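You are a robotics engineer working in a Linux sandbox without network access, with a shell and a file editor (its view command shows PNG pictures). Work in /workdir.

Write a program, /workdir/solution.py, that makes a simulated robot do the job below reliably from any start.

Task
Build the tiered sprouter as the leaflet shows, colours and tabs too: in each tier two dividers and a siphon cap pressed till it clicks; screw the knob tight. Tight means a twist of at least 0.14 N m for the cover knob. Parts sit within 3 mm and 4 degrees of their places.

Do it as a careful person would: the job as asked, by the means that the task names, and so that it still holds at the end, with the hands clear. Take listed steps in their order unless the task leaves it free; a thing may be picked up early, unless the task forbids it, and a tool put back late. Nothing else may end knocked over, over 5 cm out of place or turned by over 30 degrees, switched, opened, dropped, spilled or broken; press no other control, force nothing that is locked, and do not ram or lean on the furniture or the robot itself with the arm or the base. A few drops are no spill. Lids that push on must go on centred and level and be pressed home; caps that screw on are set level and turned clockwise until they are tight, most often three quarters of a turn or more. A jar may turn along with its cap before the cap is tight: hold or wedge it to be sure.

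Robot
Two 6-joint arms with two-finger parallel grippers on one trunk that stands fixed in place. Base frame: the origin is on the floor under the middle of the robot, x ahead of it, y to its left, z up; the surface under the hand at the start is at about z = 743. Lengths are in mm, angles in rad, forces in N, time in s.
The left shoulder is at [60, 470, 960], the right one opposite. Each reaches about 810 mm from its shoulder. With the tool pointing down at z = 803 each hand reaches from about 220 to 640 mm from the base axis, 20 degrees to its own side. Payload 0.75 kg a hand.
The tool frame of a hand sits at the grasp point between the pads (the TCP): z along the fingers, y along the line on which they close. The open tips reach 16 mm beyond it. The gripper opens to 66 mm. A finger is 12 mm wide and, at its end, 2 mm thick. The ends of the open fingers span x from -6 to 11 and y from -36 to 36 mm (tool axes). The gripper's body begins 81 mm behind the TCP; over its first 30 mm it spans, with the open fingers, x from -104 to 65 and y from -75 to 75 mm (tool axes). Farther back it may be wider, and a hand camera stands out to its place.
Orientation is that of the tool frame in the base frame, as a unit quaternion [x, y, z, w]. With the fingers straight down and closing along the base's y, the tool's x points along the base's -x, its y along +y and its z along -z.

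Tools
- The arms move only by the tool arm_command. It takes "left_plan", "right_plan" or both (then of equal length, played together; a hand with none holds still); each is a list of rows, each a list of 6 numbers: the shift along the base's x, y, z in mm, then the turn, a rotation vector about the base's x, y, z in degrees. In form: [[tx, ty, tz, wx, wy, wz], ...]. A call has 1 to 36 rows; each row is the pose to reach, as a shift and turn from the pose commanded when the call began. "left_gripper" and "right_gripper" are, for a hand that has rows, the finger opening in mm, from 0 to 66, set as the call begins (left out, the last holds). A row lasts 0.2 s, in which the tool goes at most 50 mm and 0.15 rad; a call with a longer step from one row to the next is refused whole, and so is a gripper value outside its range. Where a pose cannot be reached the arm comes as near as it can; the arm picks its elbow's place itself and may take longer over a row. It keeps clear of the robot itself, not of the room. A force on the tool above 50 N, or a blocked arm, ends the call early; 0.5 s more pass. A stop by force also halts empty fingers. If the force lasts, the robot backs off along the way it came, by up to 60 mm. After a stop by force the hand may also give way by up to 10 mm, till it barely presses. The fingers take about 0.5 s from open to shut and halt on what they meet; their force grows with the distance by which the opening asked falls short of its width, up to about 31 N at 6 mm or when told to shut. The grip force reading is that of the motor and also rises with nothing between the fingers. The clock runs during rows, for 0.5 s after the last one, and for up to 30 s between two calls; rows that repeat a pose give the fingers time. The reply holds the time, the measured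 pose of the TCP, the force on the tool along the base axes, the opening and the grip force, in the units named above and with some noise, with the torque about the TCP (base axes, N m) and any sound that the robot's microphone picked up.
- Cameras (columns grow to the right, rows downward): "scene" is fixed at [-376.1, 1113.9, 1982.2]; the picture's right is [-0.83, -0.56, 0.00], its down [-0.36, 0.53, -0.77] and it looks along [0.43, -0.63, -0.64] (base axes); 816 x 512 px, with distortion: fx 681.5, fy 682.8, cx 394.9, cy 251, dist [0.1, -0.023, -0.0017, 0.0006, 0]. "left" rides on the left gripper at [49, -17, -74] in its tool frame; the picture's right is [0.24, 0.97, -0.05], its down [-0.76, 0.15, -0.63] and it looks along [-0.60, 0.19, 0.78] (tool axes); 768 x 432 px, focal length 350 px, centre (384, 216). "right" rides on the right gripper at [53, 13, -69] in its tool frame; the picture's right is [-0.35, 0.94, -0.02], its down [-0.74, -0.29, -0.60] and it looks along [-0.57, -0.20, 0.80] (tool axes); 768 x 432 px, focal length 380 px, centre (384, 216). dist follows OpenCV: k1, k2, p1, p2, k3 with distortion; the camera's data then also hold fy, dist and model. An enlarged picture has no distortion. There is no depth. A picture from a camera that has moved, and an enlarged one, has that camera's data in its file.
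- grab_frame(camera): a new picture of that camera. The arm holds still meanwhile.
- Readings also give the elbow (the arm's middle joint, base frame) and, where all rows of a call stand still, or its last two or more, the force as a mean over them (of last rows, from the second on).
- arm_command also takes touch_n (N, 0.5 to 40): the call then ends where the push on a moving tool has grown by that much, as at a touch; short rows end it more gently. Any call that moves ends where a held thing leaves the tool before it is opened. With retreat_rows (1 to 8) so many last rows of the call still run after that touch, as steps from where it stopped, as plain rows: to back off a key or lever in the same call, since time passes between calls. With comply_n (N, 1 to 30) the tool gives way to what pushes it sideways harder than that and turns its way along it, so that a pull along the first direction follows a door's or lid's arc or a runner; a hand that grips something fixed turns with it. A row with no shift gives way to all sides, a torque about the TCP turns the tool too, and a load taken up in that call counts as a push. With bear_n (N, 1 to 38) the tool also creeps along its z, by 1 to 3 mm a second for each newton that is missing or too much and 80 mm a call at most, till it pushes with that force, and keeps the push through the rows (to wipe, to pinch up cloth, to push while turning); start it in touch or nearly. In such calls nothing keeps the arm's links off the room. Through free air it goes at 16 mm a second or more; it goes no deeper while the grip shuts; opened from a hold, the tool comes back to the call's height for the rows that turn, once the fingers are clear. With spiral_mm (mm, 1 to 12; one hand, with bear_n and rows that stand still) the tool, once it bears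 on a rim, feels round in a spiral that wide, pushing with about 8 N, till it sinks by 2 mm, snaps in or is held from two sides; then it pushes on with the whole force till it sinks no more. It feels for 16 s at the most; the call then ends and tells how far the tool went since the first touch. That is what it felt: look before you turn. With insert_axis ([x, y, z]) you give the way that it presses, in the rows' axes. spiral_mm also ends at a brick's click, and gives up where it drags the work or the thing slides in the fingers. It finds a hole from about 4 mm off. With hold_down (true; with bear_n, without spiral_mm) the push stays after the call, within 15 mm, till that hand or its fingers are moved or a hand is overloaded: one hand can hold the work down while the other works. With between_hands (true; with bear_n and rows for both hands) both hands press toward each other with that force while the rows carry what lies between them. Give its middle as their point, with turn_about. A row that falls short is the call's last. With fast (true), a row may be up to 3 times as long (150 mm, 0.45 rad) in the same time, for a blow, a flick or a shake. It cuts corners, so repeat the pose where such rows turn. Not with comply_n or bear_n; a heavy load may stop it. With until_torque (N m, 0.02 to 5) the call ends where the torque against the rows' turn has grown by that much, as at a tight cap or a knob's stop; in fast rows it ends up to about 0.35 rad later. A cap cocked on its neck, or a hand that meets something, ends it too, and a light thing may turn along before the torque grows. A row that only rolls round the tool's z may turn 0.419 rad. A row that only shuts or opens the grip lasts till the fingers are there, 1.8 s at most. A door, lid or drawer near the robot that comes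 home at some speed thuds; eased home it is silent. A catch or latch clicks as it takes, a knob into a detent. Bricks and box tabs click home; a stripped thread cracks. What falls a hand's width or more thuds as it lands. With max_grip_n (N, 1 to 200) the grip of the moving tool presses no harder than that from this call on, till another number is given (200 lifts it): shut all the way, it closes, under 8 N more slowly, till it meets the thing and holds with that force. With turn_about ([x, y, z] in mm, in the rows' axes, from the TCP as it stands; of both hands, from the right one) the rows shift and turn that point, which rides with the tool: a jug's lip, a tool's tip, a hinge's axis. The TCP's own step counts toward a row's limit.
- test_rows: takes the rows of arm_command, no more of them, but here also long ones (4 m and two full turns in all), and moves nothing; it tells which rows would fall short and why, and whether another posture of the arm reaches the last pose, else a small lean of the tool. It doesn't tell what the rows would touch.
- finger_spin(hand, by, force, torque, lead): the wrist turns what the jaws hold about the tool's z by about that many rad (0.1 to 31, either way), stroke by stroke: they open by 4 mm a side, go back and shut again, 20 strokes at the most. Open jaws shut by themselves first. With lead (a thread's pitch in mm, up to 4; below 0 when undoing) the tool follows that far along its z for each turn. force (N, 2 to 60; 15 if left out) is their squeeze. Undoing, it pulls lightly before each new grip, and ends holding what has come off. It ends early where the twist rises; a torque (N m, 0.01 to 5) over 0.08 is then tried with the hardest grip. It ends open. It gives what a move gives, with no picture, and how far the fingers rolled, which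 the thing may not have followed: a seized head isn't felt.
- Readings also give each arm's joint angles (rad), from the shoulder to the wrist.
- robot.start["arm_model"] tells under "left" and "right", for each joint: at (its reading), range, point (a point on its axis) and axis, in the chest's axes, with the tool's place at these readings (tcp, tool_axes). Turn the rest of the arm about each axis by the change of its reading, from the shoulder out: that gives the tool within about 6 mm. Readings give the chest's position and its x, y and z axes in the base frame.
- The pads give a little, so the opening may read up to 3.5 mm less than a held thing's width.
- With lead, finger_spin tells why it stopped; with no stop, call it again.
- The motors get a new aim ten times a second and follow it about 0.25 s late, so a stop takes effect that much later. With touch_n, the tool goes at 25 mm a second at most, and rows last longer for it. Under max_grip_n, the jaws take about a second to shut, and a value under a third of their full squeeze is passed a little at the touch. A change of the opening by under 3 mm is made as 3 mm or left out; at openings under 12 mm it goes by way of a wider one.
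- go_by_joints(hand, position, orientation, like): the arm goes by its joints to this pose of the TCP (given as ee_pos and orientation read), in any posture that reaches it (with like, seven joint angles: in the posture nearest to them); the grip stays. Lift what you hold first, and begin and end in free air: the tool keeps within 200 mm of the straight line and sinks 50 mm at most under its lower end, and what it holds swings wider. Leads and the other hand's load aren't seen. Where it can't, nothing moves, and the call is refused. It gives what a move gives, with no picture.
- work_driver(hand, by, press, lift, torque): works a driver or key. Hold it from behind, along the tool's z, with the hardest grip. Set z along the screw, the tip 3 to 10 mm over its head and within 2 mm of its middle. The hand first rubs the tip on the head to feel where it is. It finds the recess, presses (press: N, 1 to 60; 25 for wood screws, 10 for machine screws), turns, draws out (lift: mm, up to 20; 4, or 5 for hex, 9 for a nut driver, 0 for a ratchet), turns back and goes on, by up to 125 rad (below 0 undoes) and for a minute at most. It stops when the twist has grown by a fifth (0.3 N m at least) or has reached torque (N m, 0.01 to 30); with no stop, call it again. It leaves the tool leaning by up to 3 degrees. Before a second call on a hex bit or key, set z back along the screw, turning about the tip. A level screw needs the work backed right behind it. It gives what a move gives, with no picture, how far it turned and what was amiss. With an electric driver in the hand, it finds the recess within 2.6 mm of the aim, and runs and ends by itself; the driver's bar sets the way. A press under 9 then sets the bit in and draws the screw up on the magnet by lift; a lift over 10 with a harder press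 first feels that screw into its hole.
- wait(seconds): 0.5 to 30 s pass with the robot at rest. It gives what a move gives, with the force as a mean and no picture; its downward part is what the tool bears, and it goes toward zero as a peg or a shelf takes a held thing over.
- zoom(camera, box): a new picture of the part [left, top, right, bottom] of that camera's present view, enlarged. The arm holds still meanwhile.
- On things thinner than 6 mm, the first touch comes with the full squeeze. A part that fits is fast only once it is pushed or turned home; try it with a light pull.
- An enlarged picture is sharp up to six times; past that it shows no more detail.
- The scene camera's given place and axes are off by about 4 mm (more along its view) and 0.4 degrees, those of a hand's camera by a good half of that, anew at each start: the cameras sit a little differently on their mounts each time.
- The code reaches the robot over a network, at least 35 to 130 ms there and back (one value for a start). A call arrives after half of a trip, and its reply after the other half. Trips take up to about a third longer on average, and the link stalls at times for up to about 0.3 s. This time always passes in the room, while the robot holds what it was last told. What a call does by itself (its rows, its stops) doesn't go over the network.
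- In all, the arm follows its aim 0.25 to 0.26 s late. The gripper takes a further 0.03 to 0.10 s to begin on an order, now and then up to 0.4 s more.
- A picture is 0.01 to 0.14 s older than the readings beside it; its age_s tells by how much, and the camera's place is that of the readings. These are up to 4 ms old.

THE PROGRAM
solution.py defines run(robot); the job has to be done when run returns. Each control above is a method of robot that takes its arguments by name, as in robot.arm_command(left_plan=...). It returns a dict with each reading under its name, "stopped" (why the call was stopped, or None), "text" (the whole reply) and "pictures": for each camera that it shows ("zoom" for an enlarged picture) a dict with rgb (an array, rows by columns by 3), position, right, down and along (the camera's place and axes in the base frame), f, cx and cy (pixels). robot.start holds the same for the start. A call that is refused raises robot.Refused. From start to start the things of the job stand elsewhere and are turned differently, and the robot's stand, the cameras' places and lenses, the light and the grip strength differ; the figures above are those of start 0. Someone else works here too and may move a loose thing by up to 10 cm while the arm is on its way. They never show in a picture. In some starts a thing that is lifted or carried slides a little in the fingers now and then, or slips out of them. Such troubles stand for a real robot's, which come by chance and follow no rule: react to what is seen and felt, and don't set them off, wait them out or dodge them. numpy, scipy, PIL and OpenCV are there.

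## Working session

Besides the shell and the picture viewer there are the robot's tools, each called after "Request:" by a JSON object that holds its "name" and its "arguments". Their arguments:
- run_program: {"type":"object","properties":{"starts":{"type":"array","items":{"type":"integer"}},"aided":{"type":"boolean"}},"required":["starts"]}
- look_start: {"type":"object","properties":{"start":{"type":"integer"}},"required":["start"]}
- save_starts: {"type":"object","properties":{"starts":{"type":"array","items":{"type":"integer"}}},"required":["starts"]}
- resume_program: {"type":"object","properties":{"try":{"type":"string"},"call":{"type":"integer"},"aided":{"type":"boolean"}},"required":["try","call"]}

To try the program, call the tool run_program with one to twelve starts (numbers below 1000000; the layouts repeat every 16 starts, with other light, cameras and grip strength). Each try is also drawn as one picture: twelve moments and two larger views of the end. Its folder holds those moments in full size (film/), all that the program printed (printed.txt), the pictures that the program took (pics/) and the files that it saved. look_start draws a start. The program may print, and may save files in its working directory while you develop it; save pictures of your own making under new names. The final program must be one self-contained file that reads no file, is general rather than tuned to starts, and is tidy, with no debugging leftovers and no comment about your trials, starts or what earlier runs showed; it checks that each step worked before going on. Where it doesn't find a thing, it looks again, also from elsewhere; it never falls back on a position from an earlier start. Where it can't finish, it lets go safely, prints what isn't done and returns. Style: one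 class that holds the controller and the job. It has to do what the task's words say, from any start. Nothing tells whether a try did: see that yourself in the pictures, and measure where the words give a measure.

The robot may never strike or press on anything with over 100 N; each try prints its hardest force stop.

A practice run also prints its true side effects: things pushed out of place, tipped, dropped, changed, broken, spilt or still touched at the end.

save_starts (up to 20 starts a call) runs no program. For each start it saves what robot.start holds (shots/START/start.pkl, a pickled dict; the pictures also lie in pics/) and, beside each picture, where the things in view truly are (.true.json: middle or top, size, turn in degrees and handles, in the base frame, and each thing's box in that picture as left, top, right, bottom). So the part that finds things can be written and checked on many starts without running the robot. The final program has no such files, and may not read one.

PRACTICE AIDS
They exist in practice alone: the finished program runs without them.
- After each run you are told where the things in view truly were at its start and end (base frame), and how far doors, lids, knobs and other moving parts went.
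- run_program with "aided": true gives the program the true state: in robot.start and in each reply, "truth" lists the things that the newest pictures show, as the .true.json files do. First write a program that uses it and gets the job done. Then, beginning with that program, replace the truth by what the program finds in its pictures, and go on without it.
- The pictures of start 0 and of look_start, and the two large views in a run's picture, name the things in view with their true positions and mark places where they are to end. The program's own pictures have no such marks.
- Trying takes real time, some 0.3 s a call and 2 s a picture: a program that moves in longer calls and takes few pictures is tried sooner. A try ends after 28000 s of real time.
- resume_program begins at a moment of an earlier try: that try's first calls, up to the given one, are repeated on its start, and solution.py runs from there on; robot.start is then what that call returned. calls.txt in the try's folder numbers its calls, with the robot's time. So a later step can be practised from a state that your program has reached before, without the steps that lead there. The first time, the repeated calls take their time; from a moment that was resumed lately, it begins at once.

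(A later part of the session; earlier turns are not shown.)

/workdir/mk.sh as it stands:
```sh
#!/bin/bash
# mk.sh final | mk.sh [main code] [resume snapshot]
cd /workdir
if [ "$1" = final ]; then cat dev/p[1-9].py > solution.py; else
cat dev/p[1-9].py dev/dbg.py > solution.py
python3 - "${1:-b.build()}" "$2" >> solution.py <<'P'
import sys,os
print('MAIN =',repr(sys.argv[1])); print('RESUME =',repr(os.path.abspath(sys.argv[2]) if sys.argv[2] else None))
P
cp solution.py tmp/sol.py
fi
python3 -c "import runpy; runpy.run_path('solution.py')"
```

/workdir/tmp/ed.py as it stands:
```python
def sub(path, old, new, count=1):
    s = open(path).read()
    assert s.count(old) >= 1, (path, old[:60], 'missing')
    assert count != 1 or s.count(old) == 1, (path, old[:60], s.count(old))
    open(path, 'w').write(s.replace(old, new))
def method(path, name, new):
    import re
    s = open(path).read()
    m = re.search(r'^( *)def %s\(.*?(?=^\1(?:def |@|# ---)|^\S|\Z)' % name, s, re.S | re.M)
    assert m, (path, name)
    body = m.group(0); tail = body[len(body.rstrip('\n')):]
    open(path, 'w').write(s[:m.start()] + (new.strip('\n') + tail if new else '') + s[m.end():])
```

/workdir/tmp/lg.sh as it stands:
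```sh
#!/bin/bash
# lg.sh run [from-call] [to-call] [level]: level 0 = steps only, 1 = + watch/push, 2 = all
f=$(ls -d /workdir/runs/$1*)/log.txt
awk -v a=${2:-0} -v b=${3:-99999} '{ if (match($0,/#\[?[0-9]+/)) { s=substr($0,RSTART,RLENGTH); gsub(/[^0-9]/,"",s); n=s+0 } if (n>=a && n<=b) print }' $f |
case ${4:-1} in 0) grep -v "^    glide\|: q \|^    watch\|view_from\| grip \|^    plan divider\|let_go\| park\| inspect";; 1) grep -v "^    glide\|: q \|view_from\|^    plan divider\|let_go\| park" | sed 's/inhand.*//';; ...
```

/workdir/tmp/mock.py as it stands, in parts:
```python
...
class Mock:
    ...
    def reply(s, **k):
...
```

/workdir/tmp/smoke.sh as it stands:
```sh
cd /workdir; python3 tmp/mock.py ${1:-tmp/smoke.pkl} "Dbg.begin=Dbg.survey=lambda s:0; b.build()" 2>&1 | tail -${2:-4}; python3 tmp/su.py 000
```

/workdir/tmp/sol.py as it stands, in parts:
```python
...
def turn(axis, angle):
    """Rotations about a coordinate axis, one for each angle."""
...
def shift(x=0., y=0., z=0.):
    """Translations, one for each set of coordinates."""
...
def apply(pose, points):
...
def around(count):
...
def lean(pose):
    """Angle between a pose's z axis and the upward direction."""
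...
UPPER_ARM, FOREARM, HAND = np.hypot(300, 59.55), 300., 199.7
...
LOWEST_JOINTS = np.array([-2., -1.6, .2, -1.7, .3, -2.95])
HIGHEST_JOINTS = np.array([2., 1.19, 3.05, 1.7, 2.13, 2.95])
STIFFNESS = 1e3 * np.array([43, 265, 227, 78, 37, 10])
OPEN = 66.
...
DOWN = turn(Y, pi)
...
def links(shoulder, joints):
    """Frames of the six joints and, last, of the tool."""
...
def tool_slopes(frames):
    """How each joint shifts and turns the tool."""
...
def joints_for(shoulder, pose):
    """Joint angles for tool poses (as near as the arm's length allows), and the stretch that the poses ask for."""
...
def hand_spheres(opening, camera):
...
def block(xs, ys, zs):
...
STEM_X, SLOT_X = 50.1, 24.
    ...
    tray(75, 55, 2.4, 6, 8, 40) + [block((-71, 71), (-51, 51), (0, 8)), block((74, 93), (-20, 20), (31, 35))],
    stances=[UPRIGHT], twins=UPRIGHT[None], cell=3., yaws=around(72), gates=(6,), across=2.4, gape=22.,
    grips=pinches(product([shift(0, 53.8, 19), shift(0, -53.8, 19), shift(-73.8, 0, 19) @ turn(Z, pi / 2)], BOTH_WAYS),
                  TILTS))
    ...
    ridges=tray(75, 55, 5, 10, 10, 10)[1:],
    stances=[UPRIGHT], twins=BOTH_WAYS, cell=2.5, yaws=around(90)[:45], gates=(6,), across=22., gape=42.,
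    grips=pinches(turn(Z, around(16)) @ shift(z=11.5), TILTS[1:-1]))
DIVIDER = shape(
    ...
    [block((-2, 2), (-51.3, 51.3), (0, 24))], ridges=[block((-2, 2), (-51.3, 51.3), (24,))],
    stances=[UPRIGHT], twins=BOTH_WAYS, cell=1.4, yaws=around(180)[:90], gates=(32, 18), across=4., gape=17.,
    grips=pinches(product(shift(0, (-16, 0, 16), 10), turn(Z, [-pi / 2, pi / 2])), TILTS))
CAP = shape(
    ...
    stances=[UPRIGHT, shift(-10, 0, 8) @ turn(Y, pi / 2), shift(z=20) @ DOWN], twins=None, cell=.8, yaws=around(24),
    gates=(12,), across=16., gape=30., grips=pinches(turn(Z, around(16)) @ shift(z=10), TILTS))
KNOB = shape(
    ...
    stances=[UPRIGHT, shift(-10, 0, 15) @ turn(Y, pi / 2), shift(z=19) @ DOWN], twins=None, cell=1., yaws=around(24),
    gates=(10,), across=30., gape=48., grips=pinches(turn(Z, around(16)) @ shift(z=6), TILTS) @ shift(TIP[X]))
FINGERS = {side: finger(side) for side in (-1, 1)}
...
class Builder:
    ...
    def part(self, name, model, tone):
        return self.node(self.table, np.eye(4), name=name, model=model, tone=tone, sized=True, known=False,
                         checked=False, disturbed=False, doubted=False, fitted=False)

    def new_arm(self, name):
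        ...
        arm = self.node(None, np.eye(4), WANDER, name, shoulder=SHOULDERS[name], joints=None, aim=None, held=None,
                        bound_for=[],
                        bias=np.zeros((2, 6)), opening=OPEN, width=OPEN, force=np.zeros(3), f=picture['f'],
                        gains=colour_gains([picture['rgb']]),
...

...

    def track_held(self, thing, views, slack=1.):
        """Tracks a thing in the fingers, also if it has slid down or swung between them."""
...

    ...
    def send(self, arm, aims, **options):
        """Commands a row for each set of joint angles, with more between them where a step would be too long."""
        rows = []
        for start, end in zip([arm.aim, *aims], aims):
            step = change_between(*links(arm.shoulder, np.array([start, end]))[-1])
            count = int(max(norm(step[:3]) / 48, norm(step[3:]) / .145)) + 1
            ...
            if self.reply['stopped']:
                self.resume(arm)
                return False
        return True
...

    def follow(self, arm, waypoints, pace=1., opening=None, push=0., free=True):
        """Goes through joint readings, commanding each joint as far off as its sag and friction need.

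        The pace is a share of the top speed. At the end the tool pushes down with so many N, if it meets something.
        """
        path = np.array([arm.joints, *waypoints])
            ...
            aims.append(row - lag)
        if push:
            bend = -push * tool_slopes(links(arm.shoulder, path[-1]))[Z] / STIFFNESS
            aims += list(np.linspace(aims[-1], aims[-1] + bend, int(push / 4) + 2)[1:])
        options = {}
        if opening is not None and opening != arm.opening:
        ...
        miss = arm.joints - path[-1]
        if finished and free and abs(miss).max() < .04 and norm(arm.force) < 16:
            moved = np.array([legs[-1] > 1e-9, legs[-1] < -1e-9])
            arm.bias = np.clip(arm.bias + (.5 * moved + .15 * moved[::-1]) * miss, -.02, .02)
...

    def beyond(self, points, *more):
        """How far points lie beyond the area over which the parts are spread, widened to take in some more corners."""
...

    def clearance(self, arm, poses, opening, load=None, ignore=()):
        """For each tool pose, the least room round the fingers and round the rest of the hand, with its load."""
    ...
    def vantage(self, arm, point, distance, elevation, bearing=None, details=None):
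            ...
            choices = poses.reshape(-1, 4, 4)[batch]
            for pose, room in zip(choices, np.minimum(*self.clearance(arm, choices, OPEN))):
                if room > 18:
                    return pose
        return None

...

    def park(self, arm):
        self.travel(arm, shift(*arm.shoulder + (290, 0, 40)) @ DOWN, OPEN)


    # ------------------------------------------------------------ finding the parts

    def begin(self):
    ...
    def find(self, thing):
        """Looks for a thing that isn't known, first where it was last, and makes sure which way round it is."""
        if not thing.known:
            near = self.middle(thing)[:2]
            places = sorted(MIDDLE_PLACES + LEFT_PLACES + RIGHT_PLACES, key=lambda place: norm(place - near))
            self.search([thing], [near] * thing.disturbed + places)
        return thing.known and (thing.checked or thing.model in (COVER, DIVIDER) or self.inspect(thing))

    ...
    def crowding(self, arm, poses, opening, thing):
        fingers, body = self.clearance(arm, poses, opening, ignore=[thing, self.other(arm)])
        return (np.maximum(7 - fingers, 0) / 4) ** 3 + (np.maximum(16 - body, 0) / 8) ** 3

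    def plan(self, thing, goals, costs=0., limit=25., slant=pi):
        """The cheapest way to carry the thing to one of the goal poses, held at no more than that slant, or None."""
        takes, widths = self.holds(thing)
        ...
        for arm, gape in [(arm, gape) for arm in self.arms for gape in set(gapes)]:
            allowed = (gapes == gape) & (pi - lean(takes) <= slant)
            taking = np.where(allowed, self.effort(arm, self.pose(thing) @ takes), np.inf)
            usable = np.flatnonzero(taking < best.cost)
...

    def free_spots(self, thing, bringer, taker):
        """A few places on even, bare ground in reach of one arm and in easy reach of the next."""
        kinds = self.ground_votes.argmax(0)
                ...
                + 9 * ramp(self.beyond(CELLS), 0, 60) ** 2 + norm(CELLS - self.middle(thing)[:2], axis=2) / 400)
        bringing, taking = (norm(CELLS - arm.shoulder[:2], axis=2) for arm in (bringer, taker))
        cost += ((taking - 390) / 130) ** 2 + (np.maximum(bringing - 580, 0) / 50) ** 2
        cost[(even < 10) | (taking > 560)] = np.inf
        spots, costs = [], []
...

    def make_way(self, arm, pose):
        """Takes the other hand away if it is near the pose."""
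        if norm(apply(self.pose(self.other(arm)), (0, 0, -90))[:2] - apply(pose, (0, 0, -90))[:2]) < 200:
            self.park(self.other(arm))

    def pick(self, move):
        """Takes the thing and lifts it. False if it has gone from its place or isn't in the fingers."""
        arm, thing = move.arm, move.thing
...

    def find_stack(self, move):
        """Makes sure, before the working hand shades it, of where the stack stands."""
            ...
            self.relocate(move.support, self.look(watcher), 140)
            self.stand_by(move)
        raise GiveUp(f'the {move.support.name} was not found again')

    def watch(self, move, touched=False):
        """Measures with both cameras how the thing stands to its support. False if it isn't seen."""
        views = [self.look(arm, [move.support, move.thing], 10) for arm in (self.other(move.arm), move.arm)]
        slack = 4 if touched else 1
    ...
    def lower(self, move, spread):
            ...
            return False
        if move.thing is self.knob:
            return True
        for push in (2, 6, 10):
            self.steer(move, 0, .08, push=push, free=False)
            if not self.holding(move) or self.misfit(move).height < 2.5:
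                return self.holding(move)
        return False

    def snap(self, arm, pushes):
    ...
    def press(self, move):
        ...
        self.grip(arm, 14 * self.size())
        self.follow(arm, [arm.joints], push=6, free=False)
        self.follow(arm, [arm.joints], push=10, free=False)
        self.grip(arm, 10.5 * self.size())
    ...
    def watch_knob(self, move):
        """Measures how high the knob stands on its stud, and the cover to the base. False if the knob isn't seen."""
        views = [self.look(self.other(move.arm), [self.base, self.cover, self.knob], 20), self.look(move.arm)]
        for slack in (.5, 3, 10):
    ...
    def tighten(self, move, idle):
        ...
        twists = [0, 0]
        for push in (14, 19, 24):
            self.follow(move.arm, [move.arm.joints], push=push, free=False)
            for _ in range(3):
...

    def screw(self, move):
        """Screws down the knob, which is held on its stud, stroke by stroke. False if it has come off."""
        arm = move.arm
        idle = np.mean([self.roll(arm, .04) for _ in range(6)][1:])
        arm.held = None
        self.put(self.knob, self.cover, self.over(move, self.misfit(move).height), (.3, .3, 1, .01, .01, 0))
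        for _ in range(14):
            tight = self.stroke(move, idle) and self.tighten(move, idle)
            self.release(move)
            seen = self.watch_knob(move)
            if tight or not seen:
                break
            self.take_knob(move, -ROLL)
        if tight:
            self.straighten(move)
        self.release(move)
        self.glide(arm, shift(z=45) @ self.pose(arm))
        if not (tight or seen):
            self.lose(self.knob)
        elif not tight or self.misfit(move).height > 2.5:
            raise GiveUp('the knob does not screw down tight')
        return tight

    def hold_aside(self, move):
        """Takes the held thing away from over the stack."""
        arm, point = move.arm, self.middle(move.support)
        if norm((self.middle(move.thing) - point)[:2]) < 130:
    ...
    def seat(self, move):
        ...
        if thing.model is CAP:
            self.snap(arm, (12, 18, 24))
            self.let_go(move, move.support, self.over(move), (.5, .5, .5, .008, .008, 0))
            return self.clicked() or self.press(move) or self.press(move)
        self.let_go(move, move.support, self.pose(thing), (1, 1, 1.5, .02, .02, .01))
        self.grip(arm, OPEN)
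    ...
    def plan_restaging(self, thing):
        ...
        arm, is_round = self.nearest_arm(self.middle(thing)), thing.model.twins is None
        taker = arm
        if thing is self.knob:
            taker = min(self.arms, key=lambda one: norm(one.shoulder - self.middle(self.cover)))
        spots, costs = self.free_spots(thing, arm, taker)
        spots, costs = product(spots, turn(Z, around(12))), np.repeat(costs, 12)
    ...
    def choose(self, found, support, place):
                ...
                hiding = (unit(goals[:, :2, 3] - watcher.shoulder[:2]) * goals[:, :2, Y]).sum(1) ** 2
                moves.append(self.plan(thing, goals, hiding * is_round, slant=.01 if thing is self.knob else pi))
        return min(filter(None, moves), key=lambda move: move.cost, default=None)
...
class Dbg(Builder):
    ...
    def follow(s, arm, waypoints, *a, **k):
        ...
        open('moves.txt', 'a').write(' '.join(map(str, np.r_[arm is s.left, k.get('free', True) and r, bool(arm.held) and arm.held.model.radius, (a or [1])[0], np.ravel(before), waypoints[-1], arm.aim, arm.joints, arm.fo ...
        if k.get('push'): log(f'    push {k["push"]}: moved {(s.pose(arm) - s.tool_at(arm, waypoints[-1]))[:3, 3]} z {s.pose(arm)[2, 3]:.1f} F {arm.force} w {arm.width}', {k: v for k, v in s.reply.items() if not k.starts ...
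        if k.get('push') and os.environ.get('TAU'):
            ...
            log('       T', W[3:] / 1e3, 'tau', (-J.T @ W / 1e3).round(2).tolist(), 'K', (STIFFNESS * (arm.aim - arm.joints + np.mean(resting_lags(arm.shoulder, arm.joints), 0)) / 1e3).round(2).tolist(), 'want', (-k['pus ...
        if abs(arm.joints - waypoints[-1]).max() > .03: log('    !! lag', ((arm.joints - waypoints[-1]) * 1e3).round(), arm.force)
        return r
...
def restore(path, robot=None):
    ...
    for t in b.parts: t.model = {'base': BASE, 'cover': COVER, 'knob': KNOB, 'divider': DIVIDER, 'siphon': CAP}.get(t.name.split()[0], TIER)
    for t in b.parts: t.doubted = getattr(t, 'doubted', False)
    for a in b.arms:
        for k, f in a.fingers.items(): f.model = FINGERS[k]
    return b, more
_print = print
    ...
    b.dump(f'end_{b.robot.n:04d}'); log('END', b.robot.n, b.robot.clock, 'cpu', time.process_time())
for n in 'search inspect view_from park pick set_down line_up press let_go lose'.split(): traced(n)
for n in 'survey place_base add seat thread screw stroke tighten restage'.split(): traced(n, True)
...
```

```bash
cd /workdir && cp -r dev tmp/dev_035 && cat > tmp/e.py <<'E'
from ed import *
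P1,P2,P3,P4,P5,P6,D=[f'dev/{n}.py' for n in 'p1 p2 p3 p4 p5 p6 dbg'.split()]
sub(P1,"[43, 265, 227, 78, 37, 10]","[140, 190, 235, 65, 115, 10]")
sub(P1,"shift(0, (-16, 0, 16), 10)","shift(0, (-16, 0, 16), 14)")
sub(P1,"gates=(6,), across=2.4, gape=22.,\n","gates=(6,), stirs=(3, 5), across=2.4,\n    gape=22.,\n")
sub(P1,"gates=(6,), across=22., gape=42.,\n    grips","gates=(6,), stirs=(3, 5), across=22.,\n    gape=42., grips")
sub(P1,"gates=(32, 18), across=4., gape=17.,\n    grips","gates=(32, 18), stirs=(3, 4.5), across=4.,\n    gape=17., grips")
sub(P1,"gates=(12,), across=16.","gates=(12,), stirs=(3, 5, 7), across=16.")
sub(P1,"gates=(10,), across=30., gape=48., grips","gates=(10,), stirs=(), across=30., gape=48.,\n    grips")
sub(P2,"""                        bound_for=[],
                        bias=""","""                        bound_for=[], parked=False, adrift=False,
                        bias=""")
sub(P2,"doubted=False, fitted=False)","doubted=False, fitted=False, missed=0)")
method(P3,'resume','')
sub(P3,"                self.resume(arm)\n","                arm.aim, arm.adrift = arm.joints.copy(), True\n")
sub(P3,'''with more between them where a step would be too long."""''','''with more between them where a step would be too long.

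        After a stop the robot commands about the pose that it measured; the next free move shows how far off that is.
        """''')
sub(P3,'''    def follow(self, arm, waypoints, pace=1., opening=None, push=0., free=True):
        """Goes through joint readings, commanding each joint as far off as its sag and friction need.

        The pace is a share of the top speed. At the end the tool pushes down with so many N, if it meets something.
        """''','''    def follow(self, arm, waypoints, pace=1., opening=None, free=True):
        """Goes through joint readings, commanding each joint as far off as its sag and friction need.

        The pace is a share of the top speed. A move that is free of contact refines what is known of the friction.
        """''')
sub(P3,'''        if push:
            bend = -push * tool_slopes(links(arm.shoulder, path[-1]))[Z] / STIFFNESS
            aims += list(np.linspace(aims[-1], aims[-1] + bend, int(push / 4) + 2)[1:])
''','')
sub(P3,'''        if finished and free and abs(miss).max() < .04 and norm(arm.force) < 16:
            moved''','''        free = free and finished and norm(arm.force) < 16
        if free and arm.adrift:
            arm.aim, arm.adrift = arm.aim + miss, False
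        elif free and abs(miss).max() < .04:
            moved''')
sub(P3,'''    def beyond(self''','''    def bear(self, arm, push):
        """Bends the joints' springs so that the tool, which touches something, reads so many N straight down."""
        lacking = ((0, 0, push) - arm.force) * (.6, .6, 1)
        bend = -lacking @ tool_slopes(links(arm.shoulder, arm.joints))[:3] / STIFFNESS
        return self.send(arm, arm.aim + np.outer((.5, 1, 1, 1, 1), bend))

    def stir(self, arm, radius):
        """Commands the tool once round a small circle, by its waist and its wrist, and a little lower."""
        slopes = tool_slopes(links(arm.shoulder, arm.joints))
        angles = np.r_[around(8), 0]
        bends = np.zeros((len(angles) + 3, 6))
        bends[:-3, 0] = radius * np.cos(angles) / norm(slopes[:3, 0])
        bends[:-3, 4] = .7 * radius * np.sin(angles) / HAND
        bends[:, 1] = -np.linspace(0, 1.2, len(bends)) / slopes[Z, 1]
        return self.send(arm, arm.aim + bends)

    def beyond(self''')
method(P3,'clearance','''
    def clearance(self, arm, poses, opening, load=None, but=None):
        """For each tool pose: the room round the fingers and their load, under them, round the rest of the arm, and
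        toward the other hand."""
        spheres = hand_spheres(opening, arm.camera.home)
        if load:
            held = apply(inv(self.pose(arm)) @ self.placing(load), load.model.corners)
            pairs = np.random.default_rng(0).integers(len(held), size=(2, 150))
            spheres = np.vstack([spheres, np.pad(np.vstack([held, held[pairs].mean(0)]), ((0, 0), (0, 1)))])
        forearm = apply(links(arm.shoulder, joints_for(arm.shoulder, poses)[0])[3], block((-70, -140), (0,), (0,)))
        points, radii = np.hstack([apply(poses, spheres[:, :3]), forearm]), np.r_[spheres[:, 3], 32, 32]
        height = points[..., Z] - self.level(self.table)
        beside = np.where(height < 6, self.distance_to(self.ground_votes.argmax(0) == BOARD, points), np.inf)
        room = np.where(radii > 0, height - 9, beside)
        outside = self.beyond(points, FORECOURT) - 15
        room = np.minimum(room, np.where(outside > -radii, np.maximum(.45 * height - .9 * outside, height - 290), np.inf))
        room = np.minimum(room, np.maximum(points[..., X] - 175, points[..., Z] - 835))
        for thing in self.known():
            if thing is not load and thing is not but:
                near = norm(points - self.middle(thing), axis=-1) < 1.1 * thing.model.radius + radii + 40
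                depth = depth_in(thing.model, apply(inv(self.placing(thing)), points[near])) * self.size()
                room[near] = np.minimum(room[near], depth)
        room -= radii
        other, apart = self.other(arm), np.inf
        body = np.vstack([hand_spheres(0, other.camera.home)[:9], [0, 0, -25, 35 + other.width / 2]])
        for pose in [] if but else [self.pose(other), *other.bound_for]:
            gaps = norm(points[..., None, :] - apply(pose, body[:, :3]), axis=-1) - body[:, 3] - 15
            apart = np.minimum(apart, (gaps.min(-1) - radii).min(-1))
        return Record(fingers=room[:, radii == 0].min(-1), under=height[:, radii == 0].min(-1) - 12,
                      body=room[:, radii > 0].min(-1), apart=apart)
''')
method(P3,'travel','''
    def route(self, arm, pose, opening):
        """The lowest way to a pose that clears everything, or else the best one, and how near it passes the other hand."""
        start, goal = self.pose(arm), self.solve(arm, pose)[0]
        best = Record(lack=np.inf)
        for z in min(start[Z, 3], pose[Z, 3]) + np.array([0, 20, 40, 65, 95, 130, 170, 220, 280]):
            lifted = [self.solve(arm, shift(z=z - end[Z, 3]) @ end)[0] for end in (start, pose) if z > end[Z, 3] + 5]
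            waypoints = np.clip([*lifted, goal], LOWEST_JOINTS - .05, HIGHEST_JOINTS + .02)
            steps = np.vstack([np.linspace(a, b, int(abs(b - a).max() / .04) + 2)
                               for a, b in zip([arm.joints, *waypoints], waypoints)])
            poses = self.tool_at(arm, steps)
            room = self.clearance(arm, poses, max(arm.width, opening or 0), arm.held)
            rooms = np.array([room.fingers, room.under, room.body, room.apart])
            out, back = (norm(poses[:, :2, 3] - poses[end, :2, 3], axis=1) + 60 * norm(steps[:, 3:] - steps[end, 3:], axis=1)
                         for end in (0, -1))
            wanted = np.minimum(np.minimum(rooms[:, :1] + .4 * out, rooms[:, -1:] + .4 * back) - 3, 22)
            lacks = np.maximum(wanted - rooms, 0).max(1)
            if lacks @ (4, 4, 4, 1) < best.lack - 4:
                best = Record(lack=lacks @ (4, 4, 4, 1), waypoints=waypoints, hindered=lacks[-1] > 15)
            if best.lack < 4:
                break
        return best

    def travel(self, arm, pose, opening=None):
        """Goes to a pose through free air; the other hand makes way if it has to. False if the load is lost."""
        other, arm.parked = self.other(arm), False
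        for _ in range(3):
            route = self.route(arm, pose, opening)
            if (route.hindered or route.lack > 40) and not (other.parked or other.held):
                self.park(other)
                route = self.route(arm, pose, opening)
            if self.follow(arm, route.waypoints, opening=opening):
                return True
            if arm.held:
                self.grip(arm, 0)
                if not self.holding(arm.move):
                    return False
            self.glide(arm, shift(z=40) @ self.pose(arm))
        raise GiveUp(f'the {arm.name} arm is blocked')
''')
sub(P3,'''            for pose, room in zip(choices, np.minimum(*self.clearance(arm, choices, OPEN))):
                if room > 18:
                    return pose
''','''            room = self.clearance(arm, choices, OPEN)
            for pose in choices[np.min([room.fingers, room.under, room.body, room.apart], 0) > 18]:
                return pose
''')
method(P3,'park','''
    def park(self, arm):
        """Takes the hand out of the way, to in front of its shoulder."""
        opening, arm.parked = None if arm.held else OPEN, True
        self.follow(arm, self.route(arm, shift(*arm.shoulder + (290, 0, 40)) @ DOWN, opening).waypoints, opening=opening)
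''')
sub(P4,'''        if not thing.known:
            near''','''        if not thing.known and thing.missed < 2:
            near''')
sub(P4,'''            self.search([thing], [near] * thing.disturbed + places)
''','''            thing.missed += not self.search([thing], [near] * thing.disturbed + places)
''')
sub(P5,'''        fingers, body = self.clearance(arm, poses, opening, ignore=[thing, self.other(arm)])
        return (np.maximum(7 - fingers, 0) / 4) ** 3 + (np.maximum(16 - body, 0) / 8) ** 3''','''        room = self.clearance(arm, poses, opening, but=thing)
        return (np.maximum(7 - room.fingers, 0) / 4) ** 3 + (np.maximum(16 - room.body, 0) / 8) ** 3''')
sub(P5,'''costs=0., limit=25., slant=pi):
        """The cheapest way to carry the thing to one of the goal poses, held at no more than that slant, or None."""''','''costs=0., limit=25.):
        """The cheapest way to carry the thing to one of the goal poses, or None."""''')
sub(P5,'''            allowed = (gapes == gape) & (pi - lean(takes) <= slant)
            taking = np.where(allowed,''','''            taking = np.where(gapes == gape,''')
sub(P5,'''thing, bringer, taker):
        """A few places on even, bare ground in reach of one arm and in easy reach of the next."""''','''thing, arm):
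        """A few places on even, bare ground in easy reach of the arm."""''')
sub(P5,'''        bringing, taking = (norm(CELLS - arm.shoulder[:2], axis=2) for arm in (bringer, taker))
        cost += ((taking - 390) / 130) ** 2 + (np.maximum(bringing - 580, 0) / 50) ** 2
        cost[(even < 10) | (taking > 560)] = np.inf''','''        reach = norm(CELLS - arm.shoulder[:2], axis=2)
        cost += ((reach - 390) / 130) ** 2
        cost[(even < 10) | (reach > 560)] = np.inf''')
method(P5,'make_way','''
    def make_way(self, arm, pose):
        """Takes the other hand away if it is empty and near the pose."""
        other = self.other(arm)
        if not other.held and norm((apply(self.pose(other), (0, 0, -90)) - apply(pose, (0, 0, -90)))[:2]) < 200:
            self.park(other)
''')
method(P5,'find_stack','''
    def watcher(self, move):
        """The free arm, back at its post if it had to make way."""
        if self.other(move.arm).parked:
            self.stand_by(move)
        return self.other(move.arm)

    def find_stack(self, move):
        """Makes sure, before the working hand shades it, of where the stack stands."""
        watcher = self.watcher(move)
        for least, elevation, swing in ((.55, 55, 0), (.45, 65, .7), (.4, 50, -.7), (.35, 75, 0)):
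            self.loosen(self.base, SKID)
            if self.track(move.support, [self.look(watcher, [move.support])], least=least):
                return
            point = self.middle(move.support)
            self.view_from(watcher, point, 380, elevation, self.outward(watcher, point) + swing)
            view, memory = self.look(watcher), self.remember(self.base)
            self.loosen(self.base, (40, 40, 0, 0, 0, .2))
            if not self.relocate(move.support, view, 140):
                self.recall(self.base, memory)
                self.loosen(self.base, 4 * SKID)
                self.track(move.support, [view])
            self.stand_by(move)
        raise GiveUp(f'the {move.support.name} was not found again')
''')
sub(P5,"for arm in (self.other(move.arm), move.arm)]","for arm in (self.watcher(move), move.arm)]")
sub(P5,"self.look(self.other(move.arm), [self.base","self.look(self.watcher(move), [self.base")
method(P5,'thread','''
    def knob_caught(self, move):
        """Whether the held knob has caught on its thread: then the cover follows a light pull."""
        arm, start = move.arm, self.pose(move.arm)
        self.glide(arm, shift(z=4) @ start, .05, tries=2, tolerance=.6, free=False)
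        lift, level, memory = self.level(arm) - start[Z, 3], self.level(self.cover), self.remember(self.cover)
        self.track(self.cover, [self.look(one, [self.cover]) for one in self.arms], (.7, .7, 4, .02, .02, .005), .4)
        rise = self.level(self.cover) - level
        self.recall(self.cover, memory)
        self.glide(arm, start, .05, free=False)
        return rise > max(lift / 2, 1)

    def is_past(self, move, gate):
        """Whether the held thing has got below the height at which its way is narrow."""
        if self.misfit(move).top < gate - 1 or move.thing is self.knob:
            self.watch(move, True)
        if move.thing is self.knob:
            return self.knob_caught(move) or self.misfit(move).top < gate - 3.5
        return self.misfit(move).top < gate - 1.8

    def thread(self, move, gate, spread):
        """Tries, a little differently each time, to get the held thing through a narrow part of its way."""
        for attempt, aside in enumerate(shift(*spread * FEELERS.T)):
            if not self.line_up(move, gate + 6, aside, attempt > 0):
                return False
            self.close_in(move, gate, aside)
            self.steer(move, gate - 5, .05, aside, free=False)
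            for radius in move.thing.model.stirs:
                if self.holding(move) and self.misfit(move).height > gate - 3.3:
                    self.stir(move.arm, radius)
            if self.holding(move) and self.is_past(move, gate):
                return True
        return False
''')
sub(P5,'''        for push in (2, 6, 10):
            self.steer(move, 0, .08, push=push, free=False)
            if not self.holding(move) or self.misfit(move).height < 2.5:
                return self.holding(move)
        return False
''','''        self.steer(move, -1.5, .08, free=False)
        for push in (12, 17):
            if self.holding(move) and self.misfit(move).height > 2.5:
                self.bear(move.arm, push)
        return self.holding(move) and self.misfit(move).height < 3.2
''')
method(P5,'snap','''
    def snap(self, arm):
        """Pushes down harder and harder till a click is heard, or till the fingers slide."""
        level = self.level(arm)
        for push in (16, 23, 30, 36, 41):
            if not self.clicked() and not arm.adrift and self.level(arm) > level - 4:
                self.bear(arm, push)
''')
method(P5,'press','''
    def approach(self, move):
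        """Brings the handier hand, as upright as it can be, over a thing that stands in its place."""
        grips = self.holds(move.thing)[0]
        poses = self.over(move) @ grips
        costs = np.array([self.solve(arm, shift(z=12) @ poses)[1] + self.crowding(arm, poses, move.gape, move.thing)
                          + 20 * (pi - lean(poses)) + (arm is not move.arm) for arm in self.arms])
        side, grip = np.unravel_index(costs.argmin(), costs.shape)
        changed, move.arm, move.grip = self.arms[side] is not move.arm, self.arms[side], grips[grip]
        if changed:
            self.stand_by(move)
        self.travel(move.arm, self.over(move, 45) @ move.grip, move.gape)

    def press(self, move, push):
        """Presses on a cap's bevel with both fingertips, which centre on it and drive it down as they close."""
        arm, pose = move.arm, self.over(move, 10.5) @ move.grip
        self.glide(arm, shift(z=8) @ pose, tries=2, tolerance=1, opening=22 * self.size())
        self.glide(arm, pose, .1, tries=4)
        self.grip(arm, 14 * self.size())
        self.glide(arm, shift(z=-5) @ pose, .05, free=False)
        for force in (12, push):
            self.bear(arm, force)
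        self.grip(arm, 10.5 * self.size())
        self.snap(arm)
        self.glide(arm, shift(z=3) @ pose, .1)
        self.glide(arm, shift(z=35) @ pose, opening=move.gape)

    def click_home(self, move):
        """Presses the held cap, which is on its stem, till it clicks: in the grip, then from above."""
        self.snap(move.arm)
        self.let_go(move, move.support, self.over(move), (.5, .5, .5, .008, .008, 0))
        for push in (15, 21, 27, 18, 31):
            if self.clicked():
                return True
            self.approach(move)
            self.find_stack(move)
            if not self.watch(move, True):
                self.lose(move.thing)
                return False
            self.press(move, push)
        return self.clicked()
''')
sub(P5,"        self.follow(arm, [arm.joints], push=6, free=False)\n        for _ in range(round","        self.bear(arm, 10)\n        for _ in range(round")
sub(P5,'''        for push in (14, 19, 24):
            self.follow(move.arm, [move.arm.joints], push=push, free=False)''','''        for push in (17, 22, 27):
            self.bear(move.arm, push)''')
method(P5,'screw','''
    def screw(self, move):
        """Lets go of the knob on its stud and screws it down, stroke by stroke. False if it has come off."""
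        self.let_go(move, self.cover, self.over(move, 7), (.3, .3, 1.5, .01, .01, 0))
        self.approach(move)
        if pi - lean(move.grip) > .01:
            raise GiveUp('the knob is too far away to be turned')
        arm, seen, tight, idle = move.arm, self.watch_knob(move), False, None
        for _ in range(14):
            if tight or not seen:
                break
            self.take_knob(move, -ROLL)
            idle = np.mean([self.roll(arm, .04) for _ in range(6)][1:]) if idle is None else idle
            tight = self.stroke(move, idle) and self.tighten(move, idle)
            self.release(move)
            seen = self.watch_knob(move)
        if tight:
            self.straighten(move)
        self.release(move)
        self.glide(arm, shift(z=45) @ self.pose(arm))
        if not (tight or seen):
            self.lose(self.knob)
        elif not tight or self.misfit(move).height > 2.5:
            raise GiveUp('the knob does not screw down tight')
        return tight
''')
sub(P5,'''            self.snap(arm, (12, 18, 24))
            self.let_go(move, move.support, self.over(move), (.5, .5, .5, .008, .008, 0))
            return self.clicked() or self.press(move) or self.press(move)
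''','''            return self.click_home(move)
''')
sub(P6,'''        taker = arm
        if thing is self.knob:
            taker = min(self.arms, key=lambda one: norm(one.shoulder - self.middle(self.cover)))
        spots, costs = self.free_spots(thing, arm, taker)''','''        spots, costs = self.free_spots(thing, arm)''')
sub(P6,", slant=.01 if thing is self.knob else pi))","))")
sub(P6,'''            if move.thing is self.knob:
                move.place = move.place @ turn(Z, ROLL + self.solve(move.arm, move.goal @ move.grip)[0][5])
            self.stand_by(move)
''','''            self.stand_by(move)
            if move.thing.parent is support:
                self.find_stack(move)
''')
s=open(D).read()
a=s.index("        if k.get('push'): log("); b=s.index("        if abs(arm.joints - waypoints[-1]).max() > .03")
s=s[:a]+s[b:]
s=s.replace('''    def track_held(s''','''    def bear(s, arm, push):
        p = s.pose(arm); r = Builder.bear(s, arm, push); R = turn(Z, arm.joints[0])[:3, :3]
        log(f'    #{s.robot.n} bear {push}: moved {(s.pose(arm) - p)[:3, 3] @ R} z {s.level(arm):.1f} F {arm.force @ R} w {arm.width} tilt {180 - np.degrees(lean(p)):.0f}', s.reply.get('heard') or '')
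        return r
    def stir(s, arm, radius):
        p = s.pose(arm); h = s.misfit(arm.move).height; r = Builder.stir(s, arm, radius); R = turn(Z, arm.joints[0])[:3, :3]
        log(f'    #{s.robot.n} stir {radius}: moved {(s.pose(arm) - p)[:3, 3] @ R} h {h:.1f} -> {s.misfit(arm.move).height:.1f} off {(s.pose(arm.held) - s.over(arm.move))[:2, 3] @ R[:2, :2]} F {arm.force @ R}')
        return r
    def is_past(s, move, gate):
        m = s.misfit(move); R = turn(Z, move.arm.joints[0])[:2, :2]; o = (s.pose(move.thing) - s.over(move))[:2, 3] @ R; r = Builder.is_past(s, move, gate)
        log(f'    #{s.robot.n} past {gate} {r}: h {m.height:.1f} top {m.top:.1f} -> {s.misfit(move).top:.1f} off {o} -> {(s.pose(move.thing) - s.over(move))[:2, 3] @ R}')
        return r
    def route(s, *a):
        r = Builder.route(s, *a)
        if r.lack > 25: log(f'    route lack {r.lack:.0f} hindered {r.hindered}')
        return r
    def track_held(s''')
s=s.replace("line_up press let_go lose","line_up press let_go lose approach knob_caught")
s=s.replace("t.doubted = getattr(t, 'doubted', False)","t.doubted = getattr(t, 'doubted', False); t.missed = getattr(t, 'missed', 0)")
s=s.replace("    for a in b.arms:\n","    for a in b.arms:\n        a.parked = getattr(a, 'parked', False); a.adrift = getattr(a, 'adrift', False)\n")
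open(D,'w').write(s)
E
python3 tmp/e.py && ./mk.sh && time tmp/smoke.sh; cat tmp/su.py; grep -c "route lack" runs/000*/log.txt
```

```text
Stopped: the knob does not screw down tight. Not fitted: knob.
mock ok 830
000/ 0 Bps |25 Tp:. |51 Dp:.:. |85 Dp:.:. |119 Crpsrpsp:. |174 Tp:. |201 Dp:.:. |235 Dp:.:. |269 Crpsrpsp:. |325 Tp:. |352 Dp:.:. |386 Dp:.:. |420 Crpsp:. |460 Vp:. |487 Kp:.otooototootootototototot GIVEUP the knob does not screw down tight
# summary of runs: one line per add
import sys,glob,re
for f in sorted(sum((glob.glob(f'/workdir/runs/{a}*/log.txt') if '_' not in a else [f'/workdir/runs/{a}/log.txt'] for a in sys.argv[1:]),[]),key=lambda f:(f[:18],len(f),f)):
    out=''; 
    for l in open(f):
        m=re.match(r'#(\d+) t=(\d+) cpu=\d+ (\w+) ?(.*)',l)
        if m:
            n,t,k,a=m.groups()
            if k=='add': out+=f" |{n} "+('D' if a.startswith('.') else 'C' if 'siphon' in a else 'K' if 'knob' in a else 'V' if a.startswith("['cover") else 'T')
            elif k=='place_base': out+=f'{n} B'
            else: out+={'pick':'p','lose':'L','restage':'r','line_up':'.','thread':':','press':'P','set_down':'s','stroke':'o','tighten':'t','search':'?' if out else '','unstack':'U','nudge':'N'}.get(k,'')
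        elif 'seat FAILED' in l: out+='X'
        elif '!! lag' in l: out+='!'
        elif re.match(r'  #\d+ arm_command: (?!None)',l): out+='#'
        elif 'thud' in l and 'arm_command' in l: out+='*'
        elif l.startswith('END'): out+=' '+' '.join(l.split()[:3])
        elif 'Error' in l or l.startswith('GIVEUP'): out+=' '+l.strip()[:90]
    print(f.split('/')[3][:3]+'/'+f.split('/')[3][9:],re.sub(r'\.{5,}',lambda m:f'({len(m.group())})',out))
1
real	0m12.189s
user	0m17.220s
sys	0m0.192s
```

```bash
cd /workdir && cat > tmp/main.txt <<'E'
G = Builder.thread.__globals__; F0 = FEELERS; plain = Builder.thread
def trial(s, move, gate, spread):
    if move.thing.model is CAP and not hasattr(s, 'tried'):
        s.tried = True
        for o in [(1,0),(0,1),(-1,0),(0,-1),(1.3,1.3),(-1.3,1.3),(-1.3,-1.3),(1.3,-1.3),(2.8,0),(0,2.8)]:
            G['FEELERS'] = np.array([o]); log('    TRIAL', o, plain(s, move, gate, 1))
        G['FEELERS'] = F0
    return plain(s, move, gate, spread)
Builder.thread = trial
def steps(s):
    t = s.tiers[0]
    yield [t], s.base, shift(z=36)
    yield s.caps, t, shift(STEM_X, 0, 10)
    yield [s.cover], t, shift(z=34)
    yield [s.knob], s.cover, shift(z=21)
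Builder.steps = steps
b.build()
E
./mk.sh "$(cat tmp/main.txt)"; sed -i "s/'nudge':'N'/'knob_caught':'k'/; s/elif 'seat FAILED' in l: out+='X'/elif 'seat FAILED' in l: out+='X'\n        elif ' stir ' in l: out+='~'/" tmp/su.py
```

```text
(no output)
```

Request:
{"name": "run_program", "arguments": {"starts": [2,5,8,10], "aided": true}}

```text
start 2: the program ran to its end; ended at 696 s after 407 calls; force stops 0; side effects: none; picture: runs/039_start2/film.png
truly, at the start (base frame, mm): sprouter base middle [470.0, -48.0, 771.0], turned -127.0 degrees; green tier middle [545.0, 202.0, 778.0], turned 89.0 degrees; bed divider middle [338.0, -382.0, 770.0], turned 85.0 degrees; bed divider middle [329.0, -436.0, 770.0], turned 83.0 degrees; yellow tier middle [389.0, 207.0, 778.0], turned 88.0 degrees; bed divider middle [333.0, -472.0, 770.0], turned -117.0 degrees; bed divider middle [466.0, -419.0, 770.0], turned 93.0 degrees; orange tier middle [491.0, -285.0, 779.0], turned 73.0 degrees; bed divider middle [479.0, -454.0, 770.0], turned 83.0 degrees; bed divider middle [464.0, -505.0, 770.0], turned 85.0 degrees; sprouter cover middle [336.0, -271.0, 774.0], turned 85.0 degrees; siphon cap middle [604.0, 308.0, 765.0], turned -30.0 degrees; siphon cap middle [591.0, 350.0, 765.0], turned -24.0 degrees; siphon cap middle [455.0, 422.0, 758.0], turned -71.0 degrees; cover knob middle [335.0, 407.0, 759.0], turned -142.0 degrees; divider board middle [417.0, -341.0, 759.0], turned -97.0 degrees
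truly, at the end (base frame, mm): sprouter base middle [335.0, -18.0, 771.0], turned 178.0 degrees; green tier middle [327.0, -19.0, 808.0], turned 178.0 degrees; bed divider middle [338.0, -382.0, 770.0], turned 85.0 degrees; bed divider middle [329.0, -436.0, 770.0], turned 83.0 degrees; yellow tier middle [389.0, 207.0, 778.0], turned 88.0 degrees; bed divider middle [333.0, -472.0, 770.0], turned -117.0 degrees; bed divider middle [466.0, -419.0, 770.0], turned 93.0 degrees; orange tier middle [491.0, -285.0, 779.0], turned 73.0 degrees; bed divider middle [479.0, -454.0, 770.0], turned 83.0 degrees; bed divider middle [464.0, -505.0, 770.0], turned 85.0 degrees; sprouter cover middle [337.0, -20.0, 839.0], turned 178.0 degrees; siphon cap middle [604.0, 308.0, 765.0], turned -30.0 degrees; siphon cap middle [591.0, 350.0, 765.0], turned -24.0 degrees; cover knob middle [337.0, -20.0, 855.0], turned -74.0 degrees; divider board middle [417.0, -341.0, 759.0], turned -97.0 degrees; siphon board middle [474.0, 223.0, 753.0], turned -86.0 degrees
The sprouter is built and its knob is tight.

start 5: the program ran to its end; ended at 759 s after 443 calls; force stops 0; side effects: none; picture: runs/039_start5/film.png
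truly, at the start (base frame, mm): sprouter base middle [417.0, 42.0, 763.0], turned -160.0 degrees; green tier middle [525.0, -186.0, 770.0], turned 85.0 degrees; bed divider middle [358.0, -306.0, 762.0], turned 86.0 degrees; bed divider middle [383.0, -342.0, 762.0], turned 83.0 degrees; yellow tier middle [405.0, 244.0, 771.0], turned -103.0 degrees; bed divider middle [339.0, -386.0, 762.0], turned -116.0 degrees; bed divider middle [521.0, -325.0, 762.0], turned 86.0 degrees; orange tier middle [386.0, -204.0, 770.0], turned -100.0 degrees; bed divider middle [516.0, -382.0, 762.0], turned -117.0 degrees; bed divider middle [483.0, -427.0, 762.0], turned 83.0 degrees; sprouter cover middle [546.0, 252.0, 766.0], turned 72.0 degrees; siphon cap middle [656.0, 403.0, 750.0], turned 12.0 degrees; siphon cap middle [657.0, 447.0, 750.0], turned -161.0 degrees; siphon cap middle [388.0, 375.0, 758.0], turned -83.0 degrees; cover knob middle [363.0, 449.0, 760.0], turned 88.0 degrees; divider board middle [449.0, -266.0, 751.0], turned -100.0 degrees
truly, at the end (base frame, mm): sprouter base middle [374.0, 45.0, 763.0], turned 163.0 degrees; green tier middle [365.0, 46.0, 799.0], turned 163.0 degrees; bed divider middle [358.0, -306.0, 762.0], turned 86.0 degrees; bed divider middle [383.0, -342.0, 762.0], turned 83.0 degrees; yellow tier middle [405.0, 244.0, 771.0], turned -103.0 degrees; bed divider middle [339.0, -386.0, 762.0], turned -116.0 degrees; bed divider middle [521.0, -325.0, 762.0], turned 86.0 degrees; orange tier middle [386.0, -204.0, 770.0], turned -100.0 degrees; bed divider middle [516.0, -382.0, 762.0], turned -117.0 degrees; bed divider middle [483.0, -427.0, 762.0], turned 83.0 degrees; sprouter cover middle [373.0, 44.0, 830.0], turned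 -18.0 degrees; cover knob middle [373.0, 44.0, 845.0], turned 1.0 degrees; siphon board middle [474.0, 308.0, 746.0], turned -91.0 degrees; divider board middle [449.0, -266.0, 751.0], turned -100.0 degrees
The sprouter is built and its knob is tight.

start 8: the program ran to its end; ended at 184 s after 89 calls; force stops 0; side effects: none; picture: runs/039_start8/film.png
truly, at the start (base frame, mm): sprouter base middle [509.0, 31.0, 763.0], turned 21.0 degrees; green tier middle [526.0, 322.0, 770.0], turned 98.0 degrees; bed divider middle [373.0, -322.0, 762.0], turned 94.0 degrees; bed divider middle [376.0, -358.0, 762.0], turned 109.0 degrees; yellow tier middle [516.0, -154.0, 771.0], turned 97.0 degrees; bed divider middle [366.0, -392.0, 762.0], turned 99.0 degrees; bed divider middle [495.0, -319.0, 762.0], turned -74.0 degrees; orange tier middle [362.0, -185.0, 771.0], turned 92.0 degrees; bed divider middle [510.0, -356.0, 762.0], turned 116.0 degrees; bed divider middle [513.0, -380.0, 762.0], turned 121.0 degrees; sprouter cover middle [393.0, 288.0, 765.0], turned 99.0 degrees; siphon cap middle [606.0, 294.0, 758.0], turned -28.0 degrees; siphon cap middle [616.0, 489.0, 750.0], turned -48.0 degrees; siphon cap middle [313.0, 307.0, 758.0], turned 77.0 degrees; cover knob middle [314.0, 396.0, 759.0], turned 161.0 degrees; divider board middle [442.0, -249.0, 751.0], turned -86.0 degrees
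truly, at the end (base frame, mm): sprouter base middle [511.0, 19.0, 763.0], turned 24.0 degrees; green tier middle [526.0, 322.0, 770.0], turned 98.0 degrees; bed divider middle [373.0, -322.0, 762.0], turned 94.0 degrees; bed divider middle [376.0, -358.0, 762.0], turned 109.0 degrees; yellow tier middle [516.0, -154.0, 771.0], turned 97.0 degrees; bed divider middle [366.0, -392.0, 762.0], turned 99.0 degrees; bed divider middle [495.0, -319.0, 762.0], turned -74.0 degrees; orange tier middle [362.0, -185.0, 771.0], turned 92.0 degrees; bed divider middle [510.0, -356.0, 762.0], turned 116.0 degrees; bed divider middle [513.0, -380.0, 762.0], turned 121.0 degrees; sprouter cover middle [393.0, 288.0, 765.0], turned 99.0 degrees; siphon cap middle [606.0, 294.0, 758.0], turned -28.0 degrees; siphon cap middle [616.0, 489.0, 750.0], turned -48.0 degrees; siphon cap middle [313.0, 307.0, 758.0], turned 77.0 degrees; cover knob middle [314.0, 396.0, 759.0], turned 161.0 degrees; siphon board middle [446.0, 348.0, 745.0], turned -83.0 degrees
Stopped: the left arm is blocked. Not fitted: green tier, yellow tier, orange tier, cover, divider 1, divider 2, divider 3, divider 4, divider 5, divider 6, siphon cap 1, siphon cap 2, siphon cap 3, knob.

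start 10: the program ran to its end; ended at 608 s after 367 calls; force stops 0; side effects: none; picture: runs/039_start10/film.png
truly, at the start (base frame, mm): sprouter base middle [360.0, -60.0, 763.0], turned -111.0 degrees; green tier middle [413.0, 170.0, 769.0], turned -99.0 degrees; bed divider middle [303.0, -415.0, 762.0], turned 84.0 degrees; bed divider middle [299.0, -451.0, 762.0], turned 84.0 degrees; yellow tier middle [549.0, 137.0, 769.0], turned -104.0 degrees; bed divider middle [299.0, -492.0, 762.0], turned 66.0 degrees; bed divider middle [472.0, -419.0, 762.0], turned 86.0 degrees; orange tier middle [454.0, -289.0, 770.0], turned -102.0 degrees; bed divider middle [467.0, -459.0, 762.0], turned 88.0 degrees; bed divider middle [433.0, -483.0, 762.0], turned 81.0 degrees; sprouter cover middle [316.0, -280.0, 765.0], turned 84.0 degrees; siphon cap middle [668.0, 230.0, 749.0], turned -24.0 degrees; siphon cap middle [590.0, 326.0, 757.0], turned -75.0 degrees; siphon cap middle [412.0, 349.0, 757.0], turned -152.0 degrees; cover knob middle [384.0, 337.0, 759.0], turned -55.0 degrees; divider board middle [384.0, -355.0, 751.0], turned -96.0 degrees
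truly, at the end (base frame, mm): sprouter base middle [354.0, -28.0, 763.0], turned -107.0 degrees; green tier middle [352.0, -37.0, 799.0], turned -107.0 degrees; bed divider middle [303.0, -415.0, 762.0], turned 84.0 degrees; bed divider middle [299.0, -451.0, 762.0], turned 84.0 degrees; yellow tier middle [549.0, 137.0, 769.0], turned -104.0 degrees; bed divider middle [299.0, -492.0, 762.0], turned 66.0 degrees; bed divider middle [472.0, -419.0, 762.0], turned 86.0 degrees; orange tier middle [454.0, -289.0, 770.0], turned -102.0 degrees; bed divider middle [467.0, -459.0, 762.0], turned 88.0 degrees; bed divider middle [433.0, -483.0, 762.0], turned 81.0 degrees; sprouter cover middle [364.0, -30.0, 833.0], turned 74.0 degrees; siphon cap middle [668.0, 230.0, 749.0], turned -24.0 degrees; siphon cap middle [590.0, 322.0, 757.0], turned -83.0 degrees; cover knob middle [363.0, -30.0, 852.0], turned 65.0 degrees; divider board middle [384.0, -355.0, 751.0], turned -96.0 degrees; siphon board middle [489.0, 209.0, 745.0], turned -100.0 degrees
Stopped: row 1 steps farther than a row can; nothing moved. Not fitted: yellow tier, orange tier, divider 1, divider 2, divider 3, divider 4, divider 5, divider 6, siphon cap 2, siphon cap 3, knob.
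^
Refused: row 1 steps farther than a row can; nothing moved
```

```bash
cd /workdir; python3 tmp/su.py 039; W=200 tmp/lg.sh 039_start8 58 90 1 | head -40; grep -h "TRIAL\| stir \| past " runs/039_start2/log.txt | cut -c1-150
```

```text
039/2 46 Bps |74 Tp:. |110 Crpsp:. |164 Vp:.~ |198 Kp:.kooooooot END 407 695.7
039/5 48 Bp!s |77 Tp:. |111 Crpsp:.~ |163 Vp:. |196 Kp:.k.k.k.kooooooooot END 443 758.5
039/8 58 Bp!!s#!!#!!#! GIVEUP the left arm is blockeds END 89 184.0
039/10 56 Bps |84 Tp:. |116 Crpsrpsp:.P# |210 Vp:. |242 Kp:.k.k!!!!!o!!!!!!o!!!!!!o!!!LX?!! GIVEUP row 1 steps farther than a row can; nothing moved END 365 607.0
#58 t=134 place_base
    plan base: left cost 3.8 tilts 8 8 w 5.7 goal [380.  60. 740.] lean 0 yaw -30 cpu 0.0
#58 t=134 pick .
    #66 grip (0,) w 6.3 N 33.0 F [0.3 1.3 2.7]
    !! lag [-1. 32. -1. -5. -0.  2.] [ 7.1 -6.8 -9.5]
    !! lag [-1. 32. -7. -7.  4. -8.] [  3.   -4.1 -11.5]
#69 t=150 set_down . [380.0, 60.0, 740.0]
  #70 arm_command: stopped in row 6 (left hand): the arm was blocked; the commanded pose is now the measured one stops so far: 1 | stopped in row 6 (left hand): the arm was blocked; the commanded pose
    !! lag [  48.  403. -735.  123.  332. -862.] [-8.7  6.9 -2. ]
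  #71 arm_command: None stops so far: 1
    #71 grip (0,) w 6.0 N 32.8 F [-10.    9.3  -1.1]
  #72 arm_command: None stops so far: 1
    !! lag [  2.  59. -46.   5.  21. -10.] [  7.   -8.9 -14.4]
  #73 arm_command: stopped in row 6 (left hand): the arm was blocked; the commanded pose is now the measured one stops so far: 2 | stopped in row 6 (left hand): the arm was blocked; the commanded pose
    !! lag [  51.  392. -723.  115.  443. -716.] [-9.4  9.2  0.8]
  #74 arm_command: None stops so far: 2
    #74 grip (0,) w 6.0 N 33.1 F [-9.  9.  0.]
  #75 arm_command: None stops so far: 2
    !! lag [ -1.  52. -16.   6.   4.  -2.] [  7.8  -9.1 -15.1]
  #76 arm_command: stopped in row 5 (left hand): the arm was blocked; the commanded pose is now the measured one stops so far: 3 | stopped in row 5 (left hand): the arm was blocked; the commanded pose
    !! lag [  47.  369. -660.  118.  499. -605.] [-9.4  7.9  1.2]
  #77 arm_command: None stops so far: 3
    #77 grip (0,) w 6.6 N 32.7 F [-7.6  7.1  1.6]
  #78 arm_command: None stops so far: 3
GIVEUP the left arm is blocked
#78 t=164 set_down . [510.0, 42.0, 740.0]
  #79 arm_command: None stops so far: 3
  #81 arm_command: None stops so far: 3
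  #82 arm_command: None stops so far: 3
  #83 arm_command: None stops so far: 3
  #84 arm_command: None stops so far: 3
    #84 grip ((26.185318729706925),) w 26.1 N 0.0 F [-5.1  6.8 -0.2]
  #85 arm_command: None stops so far: 3
  #86 arm_command: None stops so far: 3
    #86 grip (66.0,) w 66.0 N 0.1 F [-0.3  0.3 -3.3]
  #88 arm_command: None stops so far: 3
  #89 arm_command: None stops so far: 3
END 89 184.0 cpu 32.723068997
    #103 past 6 True: h 2.2 top 2.5 -> 2.4 off [0.5 0.3] -> [-0.   0.2]
    #159 past 12 True: h 7.5 top 7.6 -> 7.2 off [ 0.  -0.5] -> [-0.2  0.3]
    #189 stir 3: moved [-0.4  1.5 -2.6] h 3.9 -> 1.4 off [1.3 1.4] F [ 0.  -0.4  1.4]
    #191 past 6 True: h 1.4 top 2.4 -> 1.6 off [1.3 1.4] -> [0.8 0.9]
    #226 past 10 True: h 6.1 top 6.1 -> 7.3 off [-0.8 -0.1] -> [ 1.  -0.5]
```

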